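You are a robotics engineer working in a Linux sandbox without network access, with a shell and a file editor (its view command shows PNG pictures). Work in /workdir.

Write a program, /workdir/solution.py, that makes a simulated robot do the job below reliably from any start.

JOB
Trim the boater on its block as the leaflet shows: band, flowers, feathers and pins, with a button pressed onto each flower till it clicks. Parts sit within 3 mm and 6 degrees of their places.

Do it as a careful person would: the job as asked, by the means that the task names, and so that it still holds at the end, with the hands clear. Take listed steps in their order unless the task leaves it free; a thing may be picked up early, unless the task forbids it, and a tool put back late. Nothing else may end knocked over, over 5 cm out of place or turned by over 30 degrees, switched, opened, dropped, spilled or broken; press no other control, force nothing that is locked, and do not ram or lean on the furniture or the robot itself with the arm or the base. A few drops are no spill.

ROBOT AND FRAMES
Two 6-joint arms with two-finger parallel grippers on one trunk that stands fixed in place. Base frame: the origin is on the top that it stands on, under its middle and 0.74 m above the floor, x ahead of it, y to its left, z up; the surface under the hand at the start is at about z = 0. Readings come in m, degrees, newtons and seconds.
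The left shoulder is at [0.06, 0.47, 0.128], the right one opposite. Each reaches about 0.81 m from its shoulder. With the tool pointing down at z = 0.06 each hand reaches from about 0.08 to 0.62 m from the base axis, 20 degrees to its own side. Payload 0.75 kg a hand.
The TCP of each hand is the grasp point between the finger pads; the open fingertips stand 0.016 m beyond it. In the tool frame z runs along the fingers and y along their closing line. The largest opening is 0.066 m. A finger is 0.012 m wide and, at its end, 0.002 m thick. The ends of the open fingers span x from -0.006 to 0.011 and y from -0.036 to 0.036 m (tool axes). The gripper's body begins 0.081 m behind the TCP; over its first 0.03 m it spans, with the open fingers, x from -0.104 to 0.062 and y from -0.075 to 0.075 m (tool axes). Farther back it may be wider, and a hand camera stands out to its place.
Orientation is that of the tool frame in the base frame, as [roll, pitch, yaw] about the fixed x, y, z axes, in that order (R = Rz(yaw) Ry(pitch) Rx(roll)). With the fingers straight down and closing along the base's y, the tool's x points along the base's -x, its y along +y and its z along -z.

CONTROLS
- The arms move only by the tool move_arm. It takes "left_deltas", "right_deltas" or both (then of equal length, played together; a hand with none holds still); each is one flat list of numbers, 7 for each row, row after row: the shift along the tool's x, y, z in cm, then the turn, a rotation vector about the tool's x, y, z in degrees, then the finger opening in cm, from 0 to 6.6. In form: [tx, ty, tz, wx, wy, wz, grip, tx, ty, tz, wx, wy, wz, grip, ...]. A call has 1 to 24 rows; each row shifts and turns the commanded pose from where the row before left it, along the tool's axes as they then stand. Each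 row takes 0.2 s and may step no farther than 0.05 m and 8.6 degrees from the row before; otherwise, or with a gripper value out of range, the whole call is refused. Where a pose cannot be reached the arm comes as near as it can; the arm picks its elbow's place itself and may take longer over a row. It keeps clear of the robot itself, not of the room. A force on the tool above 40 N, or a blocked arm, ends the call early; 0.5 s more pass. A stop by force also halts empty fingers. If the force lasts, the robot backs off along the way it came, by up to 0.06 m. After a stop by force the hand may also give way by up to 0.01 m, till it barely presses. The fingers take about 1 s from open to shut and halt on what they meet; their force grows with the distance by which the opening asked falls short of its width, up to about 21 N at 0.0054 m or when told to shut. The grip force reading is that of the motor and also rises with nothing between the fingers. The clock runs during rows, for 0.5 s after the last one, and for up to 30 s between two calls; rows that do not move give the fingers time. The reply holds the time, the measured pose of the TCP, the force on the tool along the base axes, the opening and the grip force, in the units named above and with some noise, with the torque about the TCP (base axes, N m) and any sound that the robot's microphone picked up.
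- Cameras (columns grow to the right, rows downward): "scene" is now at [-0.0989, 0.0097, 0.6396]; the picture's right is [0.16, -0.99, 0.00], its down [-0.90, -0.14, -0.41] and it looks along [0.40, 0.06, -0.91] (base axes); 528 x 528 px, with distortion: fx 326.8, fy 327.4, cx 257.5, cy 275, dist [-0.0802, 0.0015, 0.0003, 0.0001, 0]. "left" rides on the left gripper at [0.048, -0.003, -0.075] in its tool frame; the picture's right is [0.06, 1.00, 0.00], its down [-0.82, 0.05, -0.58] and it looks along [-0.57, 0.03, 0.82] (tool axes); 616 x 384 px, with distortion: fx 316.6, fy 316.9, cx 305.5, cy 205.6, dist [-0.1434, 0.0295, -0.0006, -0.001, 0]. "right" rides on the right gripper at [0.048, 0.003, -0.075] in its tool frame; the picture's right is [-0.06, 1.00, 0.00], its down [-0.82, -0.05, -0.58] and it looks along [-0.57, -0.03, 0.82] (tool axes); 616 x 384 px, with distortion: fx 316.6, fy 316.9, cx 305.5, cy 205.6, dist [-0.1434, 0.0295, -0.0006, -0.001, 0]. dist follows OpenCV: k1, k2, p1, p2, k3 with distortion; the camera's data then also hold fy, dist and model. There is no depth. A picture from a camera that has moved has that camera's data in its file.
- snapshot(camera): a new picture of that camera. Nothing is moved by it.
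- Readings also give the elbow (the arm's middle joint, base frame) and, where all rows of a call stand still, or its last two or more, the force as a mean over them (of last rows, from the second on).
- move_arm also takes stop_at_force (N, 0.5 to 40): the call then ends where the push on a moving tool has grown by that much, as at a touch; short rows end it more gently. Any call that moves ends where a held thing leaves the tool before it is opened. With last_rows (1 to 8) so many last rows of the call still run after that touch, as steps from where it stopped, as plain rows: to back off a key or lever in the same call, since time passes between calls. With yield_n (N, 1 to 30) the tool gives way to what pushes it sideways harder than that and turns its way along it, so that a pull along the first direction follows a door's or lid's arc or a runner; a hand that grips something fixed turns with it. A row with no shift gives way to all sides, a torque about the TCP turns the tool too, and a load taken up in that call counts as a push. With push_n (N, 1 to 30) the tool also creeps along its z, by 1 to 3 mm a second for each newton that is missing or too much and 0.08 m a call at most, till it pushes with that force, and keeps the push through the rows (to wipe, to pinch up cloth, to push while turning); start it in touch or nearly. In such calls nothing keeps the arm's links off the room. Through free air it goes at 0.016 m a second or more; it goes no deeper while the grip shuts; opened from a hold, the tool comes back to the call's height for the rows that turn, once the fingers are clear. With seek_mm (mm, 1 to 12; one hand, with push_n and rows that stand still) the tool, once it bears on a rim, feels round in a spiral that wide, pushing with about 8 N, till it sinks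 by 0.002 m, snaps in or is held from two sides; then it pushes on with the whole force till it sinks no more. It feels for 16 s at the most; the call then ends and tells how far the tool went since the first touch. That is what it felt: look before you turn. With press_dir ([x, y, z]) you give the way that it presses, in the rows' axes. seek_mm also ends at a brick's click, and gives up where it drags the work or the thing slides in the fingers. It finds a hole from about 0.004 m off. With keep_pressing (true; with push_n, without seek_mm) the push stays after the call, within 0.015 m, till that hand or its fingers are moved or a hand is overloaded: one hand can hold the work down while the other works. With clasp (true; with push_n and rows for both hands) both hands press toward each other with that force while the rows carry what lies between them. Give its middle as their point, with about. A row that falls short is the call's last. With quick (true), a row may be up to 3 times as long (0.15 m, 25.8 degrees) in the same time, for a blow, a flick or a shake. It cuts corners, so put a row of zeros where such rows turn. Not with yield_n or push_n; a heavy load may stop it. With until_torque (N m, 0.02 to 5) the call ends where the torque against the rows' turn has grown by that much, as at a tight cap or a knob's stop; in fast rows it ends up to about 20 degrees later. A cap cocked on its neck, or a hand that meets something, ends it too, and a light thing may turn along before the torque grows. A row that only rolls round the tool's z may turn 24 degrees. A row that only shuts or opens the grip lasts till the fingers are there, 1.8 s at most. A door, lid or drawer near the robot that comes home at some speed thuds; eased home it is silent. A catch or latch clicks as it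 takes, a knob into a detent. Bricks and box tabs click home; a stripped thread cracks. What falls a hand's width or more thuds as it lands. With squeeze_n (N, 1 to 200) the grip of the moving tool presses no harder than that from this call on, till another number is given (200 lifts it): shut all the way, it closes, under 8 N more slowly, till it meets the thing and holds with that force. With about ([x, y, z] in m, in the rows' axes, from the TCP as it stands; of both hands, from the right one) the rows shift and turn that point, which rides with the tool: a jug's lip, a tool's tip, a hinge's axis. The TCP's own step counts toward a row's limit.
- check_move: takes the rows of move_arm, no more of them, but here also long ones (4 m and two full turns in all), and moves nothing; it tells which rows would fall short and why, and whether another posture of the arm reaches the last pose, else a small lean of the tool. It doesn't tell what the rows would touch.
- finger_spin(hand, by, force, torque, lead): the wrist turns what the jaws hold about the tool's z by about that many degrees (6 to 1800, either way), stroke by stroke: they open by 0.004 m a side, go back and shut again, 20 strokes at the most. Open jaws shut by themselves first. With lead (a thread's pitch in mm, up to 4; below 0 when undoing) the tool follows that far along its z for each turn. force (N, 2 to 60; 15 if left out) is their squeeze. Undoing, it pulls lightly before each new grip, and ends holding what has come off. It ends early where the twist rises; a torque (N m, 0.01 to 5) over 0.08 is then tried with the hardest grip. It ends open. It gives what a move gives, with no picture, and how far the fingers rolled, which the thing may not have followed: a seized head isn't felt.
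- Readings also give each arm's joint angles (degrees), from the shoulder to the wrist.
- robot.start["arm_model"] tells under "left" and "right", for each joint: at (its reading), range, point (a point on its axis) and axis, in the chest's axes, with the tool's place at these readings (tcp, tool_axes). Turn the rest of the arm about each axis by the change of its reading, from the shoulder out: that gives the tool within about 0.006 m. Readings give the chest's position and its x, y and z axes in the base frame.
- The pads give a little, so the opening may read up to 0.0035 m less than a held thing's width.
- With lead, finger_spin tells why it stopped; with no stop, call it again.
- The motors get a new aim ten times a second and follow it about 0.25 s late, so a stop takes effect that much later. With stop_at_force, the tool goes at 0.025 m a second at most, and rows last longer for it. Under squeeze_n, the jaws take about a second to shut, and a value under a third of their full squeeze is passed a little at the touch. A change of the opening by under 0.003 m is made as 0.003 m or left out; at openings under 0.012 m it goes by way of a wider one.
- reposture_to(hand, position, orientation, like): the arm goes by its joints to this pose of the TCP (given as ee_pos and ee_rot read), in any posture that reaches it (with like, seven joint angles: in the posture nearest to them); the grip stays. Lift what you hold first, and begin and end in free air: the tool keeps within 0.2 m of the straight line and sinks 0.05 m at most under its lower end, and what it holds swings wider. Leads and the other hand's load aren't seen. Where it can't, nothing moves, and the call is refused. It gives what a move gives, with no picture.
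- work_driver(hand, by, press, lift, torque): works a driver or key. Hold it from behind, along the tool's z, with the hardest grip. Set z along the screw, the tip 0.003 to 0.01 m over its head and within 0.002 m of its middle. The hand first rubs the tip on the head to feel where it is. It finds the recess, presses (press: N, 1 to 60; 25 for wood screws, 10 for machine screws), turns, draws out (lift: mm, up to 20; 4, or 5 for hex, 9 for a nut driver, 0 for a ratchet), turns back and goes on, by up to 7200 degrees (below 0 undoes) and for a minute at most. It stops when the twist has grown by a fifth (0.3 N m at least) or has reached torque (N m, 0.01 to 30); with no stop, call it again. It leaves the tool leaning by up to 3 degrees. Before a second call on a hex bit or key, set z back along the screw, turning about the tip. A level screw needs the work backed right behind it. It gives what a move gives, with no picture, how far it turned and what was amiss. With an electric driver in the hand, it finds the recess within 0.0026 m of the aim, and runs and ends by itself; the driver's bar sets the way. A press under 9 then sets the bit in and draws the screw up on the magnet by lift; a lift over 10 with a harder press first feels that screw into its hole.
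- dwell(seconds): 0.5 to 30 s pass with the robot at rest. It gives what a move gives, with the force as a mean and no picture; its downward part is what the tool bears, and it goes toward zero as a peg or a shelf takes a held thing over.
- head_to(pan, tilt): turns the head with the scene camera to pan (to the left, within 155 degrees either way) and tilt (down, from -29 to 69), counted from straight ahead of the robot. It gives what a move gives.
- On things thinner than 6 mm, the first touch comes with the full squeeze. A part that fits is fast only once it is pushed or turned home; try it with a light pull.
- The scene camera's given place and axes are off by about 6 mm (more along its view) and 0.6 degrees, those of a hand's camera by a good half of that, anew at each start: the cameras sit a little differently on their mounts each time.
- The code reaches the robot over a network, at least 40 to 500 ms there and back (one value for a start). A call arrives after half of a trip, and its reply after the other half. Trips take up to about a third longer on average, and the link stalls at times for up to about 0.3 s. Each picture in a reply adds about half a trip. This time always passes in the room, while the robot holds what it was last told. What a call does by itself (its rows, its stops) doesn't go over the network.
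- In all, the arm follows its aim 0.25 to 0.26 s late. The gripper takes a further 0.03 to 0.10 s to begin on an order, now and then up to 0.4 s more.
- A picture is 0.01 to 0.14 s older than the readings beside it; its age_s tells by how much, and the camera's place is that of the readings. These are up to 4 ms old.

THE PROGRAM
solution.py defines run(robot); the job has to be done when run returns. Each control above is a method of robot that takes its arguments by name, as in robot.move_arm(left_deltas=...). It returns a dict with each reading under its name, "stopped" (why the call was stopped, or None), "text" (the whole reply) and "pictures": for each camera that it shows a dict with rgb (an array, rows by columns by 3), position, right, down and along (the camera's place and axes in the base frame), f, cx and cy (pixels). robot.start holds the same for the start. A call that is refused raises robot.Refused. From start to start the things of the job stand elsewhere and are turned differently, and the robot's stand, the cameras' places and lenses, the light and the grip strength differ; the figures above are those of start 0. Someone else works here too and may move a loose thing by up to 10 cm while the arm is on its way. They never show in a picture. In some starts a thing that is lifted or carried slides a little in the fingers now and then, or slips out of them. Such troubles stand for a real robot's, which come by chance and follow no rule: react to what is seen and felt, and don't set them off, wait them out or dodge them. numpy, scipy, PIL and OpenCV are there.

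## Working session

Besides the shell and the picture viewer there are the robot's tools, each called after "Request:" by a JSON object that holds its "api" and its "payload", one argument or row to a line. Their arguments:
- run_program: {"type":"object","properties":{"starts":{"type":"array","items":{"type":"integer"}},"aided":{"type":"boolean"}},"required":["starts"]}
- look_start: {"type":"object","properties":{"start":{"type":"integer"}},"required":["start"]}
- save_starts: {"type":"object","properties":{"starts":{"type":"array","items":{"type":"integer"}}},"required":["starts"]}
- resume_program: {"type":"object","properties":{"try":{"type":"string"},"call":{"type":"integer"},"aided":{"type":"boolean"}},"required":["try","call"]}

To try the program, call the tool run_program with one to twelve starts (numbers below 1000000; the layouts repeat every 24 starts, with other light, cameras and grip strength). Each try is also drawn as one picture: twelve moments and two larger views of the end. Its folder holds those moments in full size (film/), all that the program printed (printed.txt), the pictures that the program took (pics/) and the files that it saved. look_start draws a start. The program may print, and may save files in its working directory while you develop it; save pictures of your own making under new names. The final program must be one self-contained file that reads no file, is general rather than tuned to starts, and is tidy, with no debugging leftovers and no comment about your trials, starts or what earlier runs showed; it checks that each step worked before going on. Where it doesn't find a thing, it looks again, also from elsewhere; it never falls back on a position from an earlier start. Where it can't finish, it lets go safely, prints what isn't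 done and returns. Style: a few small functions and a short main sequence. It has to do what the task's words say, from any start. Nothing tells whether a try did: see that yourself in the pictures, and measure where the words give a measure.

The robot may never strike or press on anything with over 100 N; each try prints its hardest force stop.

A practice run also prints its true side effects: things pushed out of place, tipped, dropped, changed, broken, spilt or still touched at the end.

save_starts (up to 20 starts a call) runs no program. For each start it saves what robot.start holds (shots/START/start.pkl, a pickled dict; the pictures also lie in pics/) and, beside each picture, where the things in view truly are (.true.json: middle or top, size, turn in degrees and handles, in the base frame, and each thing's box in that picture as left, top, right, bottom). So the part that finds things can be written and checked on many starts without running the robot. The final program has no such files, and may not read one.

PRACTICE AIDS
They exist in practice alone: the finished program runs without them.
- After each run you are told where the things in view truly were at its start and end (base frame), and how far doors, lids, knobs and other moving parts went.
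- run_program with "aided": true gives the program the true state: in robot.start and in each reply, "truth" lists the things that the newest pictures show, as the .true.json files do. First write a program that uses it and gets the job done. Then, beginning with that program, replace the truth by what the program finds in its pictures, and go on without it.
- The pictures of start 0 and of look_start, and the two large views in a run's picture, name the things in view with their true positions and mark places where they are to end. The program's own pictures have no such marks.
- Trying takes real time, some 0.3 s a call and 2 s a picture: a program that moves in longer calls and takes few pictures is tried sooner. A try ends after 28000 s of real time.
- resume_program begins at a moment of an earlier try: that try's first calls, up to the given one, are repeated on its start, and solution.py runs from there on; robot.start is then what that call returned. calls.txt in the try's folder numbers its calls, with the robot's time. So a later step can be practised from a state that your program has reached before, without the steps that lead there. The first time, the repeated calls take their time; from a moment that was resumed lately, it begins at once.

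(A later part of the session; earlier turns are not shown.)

```bash
cd /workdir; sed -n '24,200p' runs/011_start0/printed.txt | cut -c1-190 | sed 's/  */ /g'
```

```text
 lift [ 0.5 -0.8 -1.2 0.1 0.2 -0.2]
 see 94 right pink hat 0.31 it 0.92 mv [ 0.4 0.4 -0.5 -0.3 -0.6 0.3] at [ 46.8 -184.2 58.3 -0.9 -0. -105.9] true [ 46. -183. 65.] -106.0 0
 width 41.0
 see 96 right pink hat 0.92 it 0.92 mv [-0. 0. -0. 0.1 0. 0. ] at [197.4 -14.8 75.5 -0.5 0. -90.2] true [198. -16. 80.] -90.0 0
 see 101 right pink hat 1.00 it 0.90 mv [-0. 0. 0. 0.1 -0. 0. ] at [196. -13.8 57.5 0.4 -0.7 -89.9] true [197. -15. 62.] -90.0 1
 hover [ 0.2 -0.1 19.8 0.2 0.3 0.1] 11
 lowered 2.5844476572525537 [-1. 0.4 0.6 0.2 0.5 0.1] [0.4, 2.7, 4.4]
 see 119 right pink hat 0.00 it 0.64 mv [-0. -0. -0. -0. 0. 0.1] at [196.7 -13.2 25.6 0.6 0.3 -89.8] true [197. -14. 31.] -88.0 0
 see 123 right pink hat 0.97 it 0.96 mv [ 1.3 -0.9 0.5 0.4 -0.3 1.8] at [195.9 -14.6 26. 0.6 -0.3 -88.1] true [196. -15. 31.] -88.0 0
 see 126 right button0 hat 0.82 it 0.91 mv [ 0.3 1.8 -0. -0. -0. 0. ] at [ 227.3 -192.2 -0. -0. -0. 0. ] true [ 227. -194. 7.] 107.0 0
 see 132 right button0 hat 1.00 it 0.90 mv [-0. -0.1 -0. 0. -0. -0. ] at [ 227.3 -192.1 -0. 0. -0. 0. ] true [ 227. -194. 7.] 107.0 0
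 settled [-0.2 -0.3 -0. -0.5 0. -0.1] 4
 width 16.7 21.5 [-0.1 -0.6 0.2 -0.7 0.1 -0.1]
 lift [-1.4 0.5 -0.9 -0.2 -0.4 -0.1]
 see 141 right button0 hat 0.68 it 1.00 mv [ 0.3 -0.3 -0.8 0.3 -0.8 -0.1] at [ 226.2 -192.6 59.4 0.2 -0.6 -0.3] true [ 226. -194. 67.] 107.0 0
 width 16.7
 see 143 right button0 hat 0.91 it 0.47 mv [ 0. -0. -0. 0. 0. -0.] at [195. -17.9 70.8 -0.6 -0.1 -9.9] true [196. -18. 78.] 97.0 1
 see 148 right button0 hat 0.93 it 0.77 mv [ 0.4 0.2 -0.2 1.7 -2.9 -0.7] at [197.5 -12. 57.6 1.4 -2.9 -11.1] true [197. -12. 65.] 96.0 1
 hover [ 0.1 -0.1 7.7 -0. 0.3 -0.1] 14
 lowered 4.144815248824628 [ 0.3 0.6 2.1 0.1 0.4 -0.2] [0.0, -0.6, 3.0]
 see 166 right button0 hat 0.00 it 0.96 mv [ 0.1 0.1 0.7 1.5 -2.5 -0.5] at [196.8 -13.6 38.8 1.4 -2.3 -11. ] true [197. -14. 46.] 97.0 4
 press 5 [ 0.5 0.4 2.3 1.5 -2.3 -0.4] [-0.3, 0.7, 5.6]
 see 168 right button0 hat 0.00 it 0.96 mv [ 0.2 0.1 -0.1 0.9 -1.6 -0.1] at [197.1 -13.8 38.2 2. -4.1 -10.8] true [197. -14. 45.] 97.0 4
 press 10 [ 0.9 0.3 1.5 2.3 -4.4 -0.1] [-0.7, 2.8, 8.9]
 see 170 right button0 hat 0.00 it 1.00 mv [ 0.1 0.1 0.4 0.9 -1.5 -0.3] at [197.3 -14. 37.9 2.7 -6.2 -10.7] true [197. -15. 45.] 97.0 3
 press 15 [ 0.7 -0.1 0.6 3.1 -6.5 0.5] [-0.2, 2.3, 13.7]
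 see 172 right button0 hat 0.00 it 0.04 mv [ 0. -0. 0. -0. 0. 0.] at [197. -14.4 36.6 2.5 -6.8 -9.8] true [197. -15. 45.] 93.0 0
 press 20 [ 0.9 -0.5 -2.8 2.7 -7.1 1. ] [-1.1, 4.7, 16.6]
 see 174 right button0 hat 0.00 it 0.33 mv [-0. 0. 0. -0. 0. 0.] at [197.1 -14.9 33.2 2.1 -7.3 -9.4] true [197. -15. 45.] 87.0 1
 [175] move_arm None heard: snap
 press 25 [ 0.9 -0.3 -4.9 2.7 -8. 1.6] [1.4, 6.0, 27.1]
 see 176 right button0 hat 0.00 it 0.37 mv [ 0. 0. 0. -0. -0. 0.] at [197.1 -14.7 31.1 2. -8.2 -8.7] true [197. -15. 44.] 89.0 0
 see 180 right button0 hat 0.90 it 0.95 mv [ 1.4 1. 2.1 -0. 0.9 0. ] at [198.3 -14. 33.5 2. -7.4 -8.7] true [196. -15. 44.] 89.0 0
 see 183 right blue hat 0.67 it 0.98 mv [ 1.1 0.9 0. -0. -0. 0. ] at [ 195.2 -247.8 0. 0. -0. 85. ] true [ 196. -249. 6.] 85.0 0
 see 189 right blue hat 0.52 it 0.98 mv [ 0.1 0.1 0. -0. 0. 0. ] at [ 195.2 -247.7 0. -0. -0. 85.1] true [ 196. -249. 6.] 85.0 0
 settled [-0.2 0.4 0.3 0.2 0.4 -0.3] 4
 width 38.9 3.8 [ 0.5 0.6 1.2 0. 0.4 -0.3]
 lift [ 0.3 -0.9 -0.8 -0.1 -0.6 -0.1]
 see 198 right blue hat 0.50 it 0.89 mv [ 0. 0.6 0.2 -0.6 0.4 0.4] at [ 194.7 -247. 59.9 -0.8 -0.5 85.2] true [ 195. -248. 65.] 86.0 0
 width 38.9
 see 200 right blue hat 0.95 it 0.90 mv [ 0. -0. 0. -0. -0.1 0.1] at [232.1 -70.7 73.1 -0.3 0.7 90.1] true [233. -71. 78.] 91.0 1
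 see 205 right blue hat 1.00 it 0.91 mv [ 0. -0. 0. -0. -0.1 0. ] at [231. -70.1 55.7 -0.3 0. 89.9] true [232. -70. 60.] 90.0 1
 hover [-0.2 0.5 19.7 -0.4 0.4 -0. ] 14
 lowered 20.169427649926 [ 1.6 -1.1 18.1 -0.8 -0.2 -0.1] [1.7, 1.3, 8.3]
 see 222 right blue hat 0.00 it 0.73 mv [ 0. -0. -0.1 -0. 0.1 0.1] at [232.6 -66.7 43.1 -0.5 -0.7 90. ] true [232. -67. 48.] 92.0 2
 see 226 right blue hat 0.95 it 0.43 mv [ 0. 0. 0. 0. -0. 0.] at [232.6 -66.7 43.1 -0.5 -0.7 90. ] true [231. -69. 31.] 94.0 0
 see 229 right button1 hat 0.39 it 1.00 mv [ 0.3 0.5 -0. 0. -0. -0. ] at [ 267.3 -233.5 -0. 0. -0. -0. ] true [ 267. -234. 7.] -24.0 0
 see 235 right button1 hat 0.00 it 0.90 mv [-0. -0.1 -0. -0. -0. -0. ] at [ 267.2 -233.5 -0. -0. -0. -0. ] true [ 267. -234. 7.] -24.0 0
 settled [ 0.1 -0.3 0.4 -0.2 -0.2 -0.1] 6
 width 16.7 21.0 [ 0.1 -0.7 0.6 0. -0.2 -0. ]
 lift [ 0.1 -0.1 -0.2 -0.1 -0.4 -0.1]
 see 246 right button1 hat 0.24 it 1.00 mv [ 0.4 -0.5 -0.6 -0.2 0.4 -0.1] at [ 268.3 -233.7 59.3 -0.4 0.3 -0.2] true [ 268. -234. 67.] -25.0 0
 width 16.7
 see 248 right button1 hat 0.94 it 0.63 mv [ 0.5 0.2 -1.5 -0.9 1.8 0.1] at [230.5 -67.8 76.9 -1.7 1.8 25.5] true [230. -68. 86.] 1.0 0
 see 253 right button1 hat 0.92 it 0.77 mv [ 0.1 0. -0.2 0.1 -0.2 -0. ] at [231.2 -68.6 57. 0.4 -0.2 25.6] true [231. -70. 66.] 1.0 3
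 hover [-0. -0.2 9.8 -0.1 0.1 -0.2] 4
 lowered 1.7740096677513435 [ 1. 0.1 -0.2 0.1 -0.2 -0.2] [1.0, 1.8, 4.9]
 see 261 right button1 hat 0.00 it 0.00 mv [-0. -0. 0. 0. -0. -0.] at [232.2 -67.8 35.8 0.2 -0.2 25.3] true [232. -69. 45.] 1.0 3
 see 265 right button1 hat 0.95 it 0.00 mv [ 0. 0. 0. 0. -0. -0.] at [232.2 -67.8 35.8 0.2 -0.2 25.3] true [232. -69. 45.] 1.0 0
4.057402830002701
 press 5 [-2.7 0.4 -1.3 -0.2 -3.8 0.1] [-2.0, -5.3, 10.5]
 see 277 right button1 hat 0.00 it 0.00 mv [ 0. 0. 0. 0. -0. -0.] at [232.2 -67.8 35.8 0.2 -0.2 25.3] true [232. -68. 45.] 1.0 1
 press 10 [-2.6 0.5 -1.2 -0.2 -3.8 -0. ] [-0.1, -0.1, 16.7]
 see 279 right button1 hat 0.00 it 0.00 mv [ 0. 0. 0. 0. -0. -0.] at [232.2 -67.8 35.8 0.2 -0.2 25.3] true [232. -68. 45.] 1.0 1
 [280] move_arm None heard: snap
 press 15 [-2.3 0.2 0. -0.2 -3.6 0.1] [-1.3, -0.9, 18.3]
 see 281 right button1 hat 0.00 it 0.00 mv [ 0. 0. 0. 0. -0. -0.] at [232.2 -67.8 35.8 0.2 -0.2 25.3] true [232. -69. 44.] 1.0 0
 press 20 [-2.4 0.2 0. -0.2 -3.7 0.1] [0.7, 1.5, 27.4]
 see 283 right button1 hat 0.00 it 0.00 mv [ 0. 0. 0. 0. -0. -0.] at [232.2 -67.8 35.8 0.2 -0.2 25.3] true [232. -69. 44.] 1.0 0
 press 25 [-2.4 0. 0. -0.2 -3.8 0. ] [-0.1, 0.8, 32.3]
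 see 285 right button1 hat 0.00 it 0.00 mv [ 0. 0. 0. 0. -0. -0.] at [232.2 -67.8 35.8 0.2 -0.2 25.3] true [232. -69. 44.] 1.0 0
 see 287 right button1 hat 0.90 it 0.00 mv [ 0. -0. 0. -0. -0. -0.] at [232.2 -67.8 35.8 0.2 -0.2 25.3] true [232. -69. 44.] 1.0 0
 [292] move_arm stopped in row 3 (left hand): the force on the tool passed its limit at 40 N (the readings are from after the stop); the commanded pose is now the measured one stops so far:
Traceback (most recent call last):
 File "solution.py", line 844, in run
 try: _run(spy)
 ~~~~^^^^^
 File "solution.py", line 794, in run
 pick(L,p,G,34,45)
 ~~~~^^^^^^^^^^^^^
 File "solution.py", line 749, in pick
 arm.travel(shift(0,0,back)@thing.pose()@G);see(arm,thing)
 ~~~~~~~~~~^^^^^^^^^^^^^^^^^^^^^^^^^^^^^^^^
 File "solution.py", line 622, in travel
 raise Trouble(f'the {self.side} arm was stopped: {self.cell.reply["stopped"]}')
<run_path>.Trouble: the left arm was stopped: stopped in row 3 (left hand): the force on the tool passed its limit at 40 N (the readings are from after the stop); the commanded pose is now t
calls 292 pictures 52 time 356.3
```

```bash
cd /workdir && ls -la . src dev runs && cat src/a_geom.py src/b_vision.py
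```

```text
.:
total 76
drwxr-xr-x  8 agent agent  4096 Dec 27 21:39 .
drwxr-xr-x 22 root  root   4096 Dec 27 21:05 ..
drwxr-xr-x  2 agent agent  4096 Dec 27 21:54 dev
drwxr-xr-x  2 agent agent  4096 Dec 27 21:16 pics
drwxr-xr-x 12 agent agent  4096 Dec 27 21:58 runs
drwxr-xr-x 26 agent agent  4096 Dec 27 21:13 shots
-rw-r--r--  1 agent agent 41474 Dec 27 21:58 solution.py
drwxr-xr-x  2 agent agent  4096 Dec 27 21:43 src
drwxr-xr-x  3 agent agent  4096 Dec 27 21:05 start0

dev:
total 63388
drwxr-xr-x 2 agent agent     4096 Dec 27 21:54 .
drwxr-xr-x 8 agent agent     4096 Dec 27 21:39 ..
-rw-r--r-- 1 agent agent     3443 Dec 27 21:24 ba1.py
-rw-r--r-- 1 agent agent 64792895 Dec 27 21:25 ba2.pkl
-rw-r--r-- 1 agent agent     4784 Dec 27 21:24 ba2.py
-rw-r--r-- 1 agent agent     2262 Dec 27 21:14 base0.py
-rw-r--r-- 1 agent agent      461 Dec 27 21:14 e1.py
-rw-r--r-- 1 agent agent     1551 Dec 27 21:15 e2.py
-rw-r--r-- 1 agent agent     1566 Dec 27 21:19 e3.py
-rw-r--r-- 1 agent agent     1265 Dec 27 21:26 e4.py
-rw-r--r-- 1 agent agent     1360 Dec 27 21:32 e5.py
-rw-r--r-- 1 agent agent     2047 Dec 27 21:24 edge.py
-rw-r--r-- 1 agent agent     2122 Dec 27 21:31 fing.py
-rw-r--r-- 1 agent agent     2249 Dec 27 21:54 hook.py
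-rw-r--r-- 1 agent agent     1995 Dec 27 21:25 kfit.py
-rw-r--r-- 1 agent agent     1757 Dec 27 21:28 kfit2.py
-rw-r--r-- 1 agent agent     1265 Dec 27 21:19 kin.py
-rw-r--r-- 1 agent agent     1227 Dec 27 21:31 kq.py
-rwxr-xr-x 1 agent agent      112 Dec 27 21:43 mk.sh
-rw-r--r-- 1 agent agent      431 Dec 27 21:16 mont.py
-rw-r--r-- 1 agent agent     2801 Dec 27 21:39 t1.py
-rw-r--r-- 1 agent agent     3866 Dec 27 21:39 t2.py
-rw-r--r-- 1 agent agent     1869 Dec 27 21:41 t3.py
-rw-r--r-- 1 agent agent     2310 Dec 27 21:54 t4.py
-rw-r--r-- 1 agent agent     1348 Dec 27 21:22 v.py
-rw-r--r-- 1 agent agent     4297 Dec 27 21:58 x0.py
-rw-r--r-- 1 agent agent     2254 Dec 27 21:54 x1.py

runs:
total 48
drwxr-xr-x 12 agent agent 4096 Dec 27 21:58 .
drwxr-xr-x  8 agent agent 4096 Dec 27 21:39 ..
drwxr-xr-x  3 agent agent 4096 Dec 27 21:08 002_start1
drwxr-xr-x  4 agent agent 4096 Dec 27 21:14 004_start0
drwxr-xr-x  4 agent agent 4096 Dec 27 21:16 005_start0
drwxr-xr-x  4 agent agent 4096 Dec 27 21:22 006_start0
drwxr-xr-x  4 agent agent 4096 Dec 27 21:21 006_start7
drwxr-xr-x  4 agent agent 4096 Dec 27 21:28 007_start0
drwxr-xr-x  4 agent agent 4096 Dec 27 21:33 008_start12
drwxr-xr-x  4 agent agent 4096 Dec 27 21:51 009_start0
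drwxr-xr-x  4 agent agent 4096 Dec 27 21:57 010_start0
drwxr-xr-x  4 agent agent 4096 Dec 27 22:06 011_start0

src:
total 48
drwxr-xr-x 2 agent agent  4096 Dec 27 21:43 .
drwxr-xr-x 8 agent agent  4096 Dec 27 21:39 ..
-rw-r--r-- 1 agent agent  3441 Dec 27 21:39 a_geom.py
-rw-r--r-- 1 agent agent 10234 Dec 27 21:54 b_vision.py
-rw-r--r-- 1 agent agent  5506 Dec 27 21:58 c_shapes.py
-rw-r--r-- 1 agent agent 13493 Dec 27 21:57 d_arm.py
"""Trim a boater as its leaflet shows: band, flowers, press buttons, pins, feathers.

Lengths are in millimetres, angles in degrees, poses are 4 x 4 matrices. The arms' readings
are some degrees off, so every picture is used to refine one joint estimate of the arms' errors
and of the parts' poses, by laying the parts' known outlines on the edges in the picture.
"""
from collections import namedtuple

import cv2
import numpy as np
from scipy.spatial.transform import Rotation

norm = np.linalg.norm
inv = np.linalg.inv


# ---------------------------------------------------------------- geometry

def shift(x=0.0, y=0.0, z=0.0):
    T = np.eye(4)
    T[:3, 3] = x, y, z
    return T


def turn(axis, degrees):
    """Rotation about 'x', 'y' or 'z'; an array of angles gives a stack of poses."""
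    i, j = {'x': (1, 2), 'y': (2, 0), 'z': (0, 1)}[axis]
    a = np.radians(degrees)
    T = np.tile(np.eye(4), np.shape(a) + (1, 1))
    T[..., i, i] = T[..., j, j] = np.cos(a)
    T[..., j, i], T[..., i, j] = np.sin(a), -np.sin(a)
    return T


def from_step(step):
    """Pose from a shift and a rotation vector."""
    T = shift(*step[:3])
    T[:3, :3] = cv2.Rodrigues(np.radians(step[3:]).astype(float))[0]
    return T


def to_step(T):
    return np.r_[T[:3, 3], Rotation.from_matrix(T[:3, :3]).as_rotvec(degrees=True)]


def apply(T, points):
    return np.asarray(points) @ np.swapaxes(T[..., :3, :3], -1, -2) + T[..., None, :3, 3]


def place(T):
    return T[..., :3, 3]


def heading(T):
    return np.degrees(np.arctan2(T[1, 0], T[0, 0]))


def wrap(angle, period=360):
    return (angle + period / 2) % period - period / 2


def hand_pose(point, yaw, tilt=0.0, roll=0.0):
    """Fingers down, then swung by tilt toward yaw; at roll 0 the camera trails behind them."""
    return shift(*point) @ turn('z', yaw) @ turn('y', 180 - tilt) @ turn('z', roll)


# ---------------------------------------------------------------- kinematics

SIDE = {'left': 1, 'right': -1}
JOINT_RANGE = np.array([[-170, 170], [-100, 66], [18, 172], [-170, 170], [12, 122], [-170, 170]])
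UPPER_ARM, FOREARM, HAND = np.hypot(59.5, 300), 300.0, 200.0


def shoulder(side):
    return shift(60, 470 * SIDE[side], 128)


def links(side, q):
    """Poses of elbow and tool for one set of joint angles or a stack of them."""
    q = np.asarray(q).T
    elbow = (shoulder(side) @ turn('z', q[0]) @ turn('y', q[1]) @ shift(59.5, 0, 300)
             @ turn('y', q[2] - 90))
    wrist = elbow @ shift(FOREARM) @ turn('x', q[3]) @ turn('y', q[4]) @ turn('x', q[5])
    return elbow, wrist @ shift(HAND) @ turn('y', 90)


def joints(side, T):
    """Joint angles for a tool pose; out of reach they are those of the stretched arm."""
    w = place(T) - HAND * T[:3, 2] - place(shoulder(side))
    d, a, b = norm(w), UPPER_ARM, FOREARM
    at_shoulder, at_elbow = np.degrees(np.arccos(np.clip(
        [(a * a + d * d - b * b) / (2 * a * d), (a * a + b * b - d * d) / (2 * a * b)], -1, 1)))
    waist = np.degrees(np.arctan2(w[1], w[0]))
    lift = 78.78 - np.degrees(np.arcsin(w[2] / d)) - at_shoulder
    bend = 191.22 - at_elbow
    M = turn('y', 90 - lift - bend) @ turn('z', -waist) @ T @ turn('y', -90)
    wrist = np.arctan2([M[1, 0], np.hypot(M[1, 0], M[2, 0]), M[0, 1]], [-M[2, 0], M[0, 0], M[0, 2]])
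    return np.r_[waist, lift, bend, np.degrees(wrist)]


def joint_margin(q):
    return np.minimum(q - JOINT_RANGE[:, 0], JOINT_RANGE[:, 1] - q).min()


# ---------------------------------------------------------------- estimation

class Belief:
    """A joint Gaussian over named blocks of small corrections."""

    def __init__(self):
        self.mean, self.cov, self.slots = np.zeros(0), np.zeros((0, 0)), {}

    def __getitem__(self, name):
        return self.mean[self.slots[name]]

    def fade(self, name, sigma, keep=0.0):
        """Add a block, or let it drift: it keeps that share and tends to a spread of sigma."""
        if name not in self.slots:
            self.slots[name] = np.arange(len(sigma)) + len(self.mean)
            self.mean, self.cov = np.pad(self.mean, (0, len(sigma))), np.pad(self.cov, (0, len(sigma)))
        k = self.slots[name]
        self.mean[k] *= keep
        self.cov[k] *= keep
        self.cov[:, k] *= keep
        self.cov[k, k] += np.square(sigma) * (1 - keep * keep)

    def loosen(self, name, sigma):
        k = self.slots[name]
        self.cov[k, k] += np.square(sigma)

    def slope(self, pose):
        """pose() and its derivative by every correction, as steps in its own frame."""
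        T, J = pose(), np.zeros((6, len(self.mean)))
        back = inv(T)
        for k in range(len(self.mean)):
            self.mean[k] += 1e-3
            D = back @ pose()
            self.mean[k] -= 1e-3
            J[:, k] = np.r_[place(D), np.degrees([D[2, 1], D[0, 2], D[1, 0]])] / 1e-3
        return T, J


class View:
    """A picture, with a function that gives its camera's believed pose."""

    def __init__(self, camera, picture, pose, covers=()):
        self.camera = camera
        self.rgb, self.pose, self.covers = picture['rgb'].astype(np.float32), pose, covers
        self.focus = np.array([picture['f'], picture.get('fy', picture['f'])])
        self.middle = np.array([picture['cx'], picture['cy']])
        self.dist = np.array(picture.get('dist', np.zeros(5)), float)
        self.size = np.array(self.rgb.shape[1::-1])

    def pixels(self, points):
        """Pixels of points that are given in the camera's frame."""
        xy = np.clip(points[..., :2] / np.maximum(points[..., 2:], 1), -1.6, 1.6)
        k1, k2, p1, p2 = self.dist[:4]
        r2 = (xy * xy).sum(-1, keepdims=True)
        xy = xy * (1 + k1 * r2 + k2 * r2 * r2 + 2 * (xy @ [p2, p1])[..., None]) + r2 * [p2, p1]
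        return xy * self.focus + self.middle

    def project(self, points):
        return self.pixels(apply(inv(self.pose()), points))

    def on_plane(self, pixels, height):
        """The points at that height which show at these pixels."""
        xy = (np.reshape(pixels, (-1, 1, 2)) - self.middle) / self.focus
        xy = cv2.undistortPoints(xy, np.eye(3), self.dist)[:, 0]
        T = self.pose()
        rays = np.c_[xy, np.ones(len(xy))] @ T[:3, :3].T
        return place(T) + rays * (height - T[2, 3]) / np.minimum(rays[:, 2:], -1e-3)

    def colours(self, pixels):
        p = pixels.astype(np.float32)
        return cv2.remap(self.rgb, p[..., 0], p[..., 1], cv2.INTER_LINEAR, borderMode=cv2.BORDER_REPLICATE)


# A shape is a list of layers, the foremost first. A layer is the union of convex pieces (point
# clouds) or, if it is a hole, what they have in common. tint is the colour direction in which
# its inside outshines its outside, or ANY, or HIDES for a layer that only covers those behind.
Layer = namedtuple('Layer', 'tint pieces hole', defaults=[False])
Outline = namedtuple('Outline', 'points normals tints layers')
ANY, HIDES = (0, 0, 0), None


def silhouette(piece):
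    """Corners of a convex piece's silhouette (camera frame) and its sides' outward normals."""
    piece = piece[piece[:, 2] > 10]
    xy = (piece[:, :2] / piece[:, 2:]).astype(np.float32)
    order = cv2.convexHull(xy, returnPoints=False)[:, 0] if len(xy) > 2 else []
    if len(order) < 3:
        return None
    corners = piece[np.r_[order, order[0]]]
    flat = corners[:, :2] / corners[:, 2:]
    sides = np.diff(flat, axis=0)
    lengths = norm(sides, axis=1) + 1e-12
    return corners, flat, sides[:, ::-1] * [1, -1] / lengths[:, None], lengths


def outside(hull, points):
    """How far points lie outside a silhouette, in focal lengths."""
    _, flat, normals, _ = hull
    return (points[:, :2] / points[:, 2:] @ normals.T - (flat[:-1] * normals).sum(1)).max(1)


def outline(view, shape, T):
    """Points along the edges of a shape that has the pose T in the camera's frame, as far as
    neither the shape itself nor the view's covers hide them."""
    pixel = 1 / view.focus[0]
    front, found = [h for h in map(silhouette, view.covers) if h], []
    for number, layer in enumerate(shape):
        hulls = [h for h in (silhouette(apply(T, p)) for p in layer.pieces) if h]
        for hull in hulls if layer.tint is not HIDES else ():
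            corners, _, normals, lengths = hull
            arc = np.r_[0, np.cumsum(lengths)]
            count = int(np.clip(arc[-1] / (4 * pixel), 10, 130))
            along = np.interp((np.arange(count) + 0.5) / count * arc[-1], arc, np.arange(len(arc)))
            k = along.astype(int)
            points = corners[k] + (along - k)[:, None] * (corners[k + 1] - corners[k])
            seen = (abs(view.pixels(points) - view.size / 2) < view.size / 2 - 4).all(1)
            for other in front:
                seen &= outside(other, points) > 2.5 * pixel
            for other in hulls:
                if other is not hull:
                    seen &= outside(other, points) * (-1 if layer.hole else 1) > 0.5 * pixel
            found.append((points[seen], normals[k][seen], np.tile(layer.tint, (seen.sum(), 1)),
                          np.full(seen.sum(), number)))
        front += [] if layer.hole else hulls
    return Outline(*map(np.concatenate, zip(*found))) if found else Outline([], [], [], [])


def contrast(inside, beyond, tints):
    """Strength of the edges between these colours, relative to their brightness."""
    step = inside - beyond
    signed = (step * tints).sum(-1)
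    strength = np.where(tints.any(-1), signed, norm(step, axis=-1) / np.sqrt(3))
    return strength / (20 + (inside + beyond).mean(-1) / 2)


def edge_offsets(view, edges, reach):
    """Distance along each normal to the best edge within reach pixels, and its strength."""
    steps = np.arange(-reach - 1.5, reach + 1.6, 0.5)
    across = view.pixels(edges.points)[:, None] + steps[:, None] * edges.normals[:, None]
    sideways = edges.normals[:, None, ::-1] * [1, -1]
    profile = sum(view.colours(across + k * sideways) for k in (-1, 0, 1)) / 3
    mean = profile.mean(1, keepdims=True)
    half = (profile[:, :-4] - profile[:, 4:]) / 2
    strength, steps = contrast(mean + half, mean - half, edges.tints[:, None]), steps[2:-2]
    before, here, after = strength[:, :-2], strength[:, 1:-1], strength[:, 2:]
    peaks = np.where((here >= before) & (here > after), here, 0)
    best = np.arange(len(peaks)), np.argmax(peaks * np.exp(-(steps[1:-1] / reach) ** 2), 1)
    curve = np.minimum(before - 2 * here + after, -1e-9)[best]
    return steps[1:-1][best[1]] + np.clip(0.25 * (before - after)[best] / curve, -0.5, 0.5), peaks[best]


def best_shift(view, edges, spread):
    """The shift in the picture, of that covariance, that puts an outline on the most edges."""
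    reach = np.clip(3 * np.sqrt(np.diag(spread)), 2, 60)
    grid = np.stack(np.meshgrid(*(np.arange(-r, r + 1, 1.5) for r in reach)), -1).reshape(-1, 2)
    some = slice(None, None, 1 + len(edges.points) // 90)
    at, out = view.pixels(edges.points[some]) + grid[:, None], 1.5 * edges.normals[some]
    along = out[:, ::-1] * [1, -1]
    score = contrast(view.colours(at - out), view.colours(at + out), edges.tints[some])
    score -= contrast(view.colours(at - along), view.colours(at + along), np.zeros(3))
    score = np.clip(score / 0.25, -0.2, 1).mean(1)
    return grid[np.argmax(score - 0.006 * (grid @ inv(spread + np.eye(2)) * grid).sum(1))]


def pixel_slopes(view, points, T):
    """Derivatives of the points' pixels by a step of the pose T that carries them."""
    steps = [T @ from_step(1e-2 * unit) @ inv(T) for unit in np.eye(6)]
    return np.stack([view.pixels(apply(S, points)) - view.pixels(points) for S in steps], -1) / 1e-2


def fit(belief, view, shape, pose, least=0.5, hidden=None):
    """Lay a shape, believed at pose(), on the picture and return the share of its outline that
    was found. The belief is updated only if that share is at least `least`."""
    def relative():
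        return inv(view.pose()) @ pose()

    prior, share = belief.mean.copy(), 0.0
    for stage, reach in enumerate((None, 10, 10, 7, 5, 3.5, 2.5, 2)):
        T, J = belief.slope(relative) if stage in (0, 3) else (relative(), J)
        edges = outline(view, shape, T)
        if hidden and len(edges.points):
            seen = ~hidden(apply(view.pose(), edges.points), place(view.pose()))
            edges = Outline(*(field[seen] for field in edges))
        if len(edges.points) < 8:
            share = 0.0
            break
        slopes, spread = pixel_slopes(view, edges.points, T), J @ belief.cov @ J.T
        if reach is None:
            A = slopes.mean(0)
            W, miss = np.eye(2), best_shift(view, edges, A @ spread @ A.T)
        else:
            A = (edges.normals[:, :, None] * slopes).sum(1)
            reach = min(reach, 2 + 3 * np.sqrt((A @ spread * A).sum(1).max()))
            miss, strength = edge_offsets(view, edges, np.ceil(2 * reach) / 2)
            weight = np.clip(strength / 0.1 - 0.3, 0, 1) / (1 + (2 * miss / reach) ** 2) ** 2
            share = np.mean((strength > 0.05) & (abs(miss) < 1.2))
            W = np.diag(weight * min(1, 40 / len(miss)) / 0.4 ** 2)
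            for number in set(edges.layers):    # blur makes a whole layer look a little fat or thin
                w = W @ (edges.layers == number)
                W = W - np.outer(w, w) / (w[edges.layers == number].sum() + 1 / 0.3 ** 2)
        gain = belief.cov @ J.T @ inv(np.eye(6) + A.T @ W @ A @ spread) @ A.T @ W
        belief.mean = prior + gain @ (miss + A @ J @ (belief.mean - prior))
    if share < least or not share:
        belief.mean = prior
    else:
        cov = belief.cov - gain @ A @ J @ belief.cov
        belief.cov = (cov + cov.T) / 2
    return share
```

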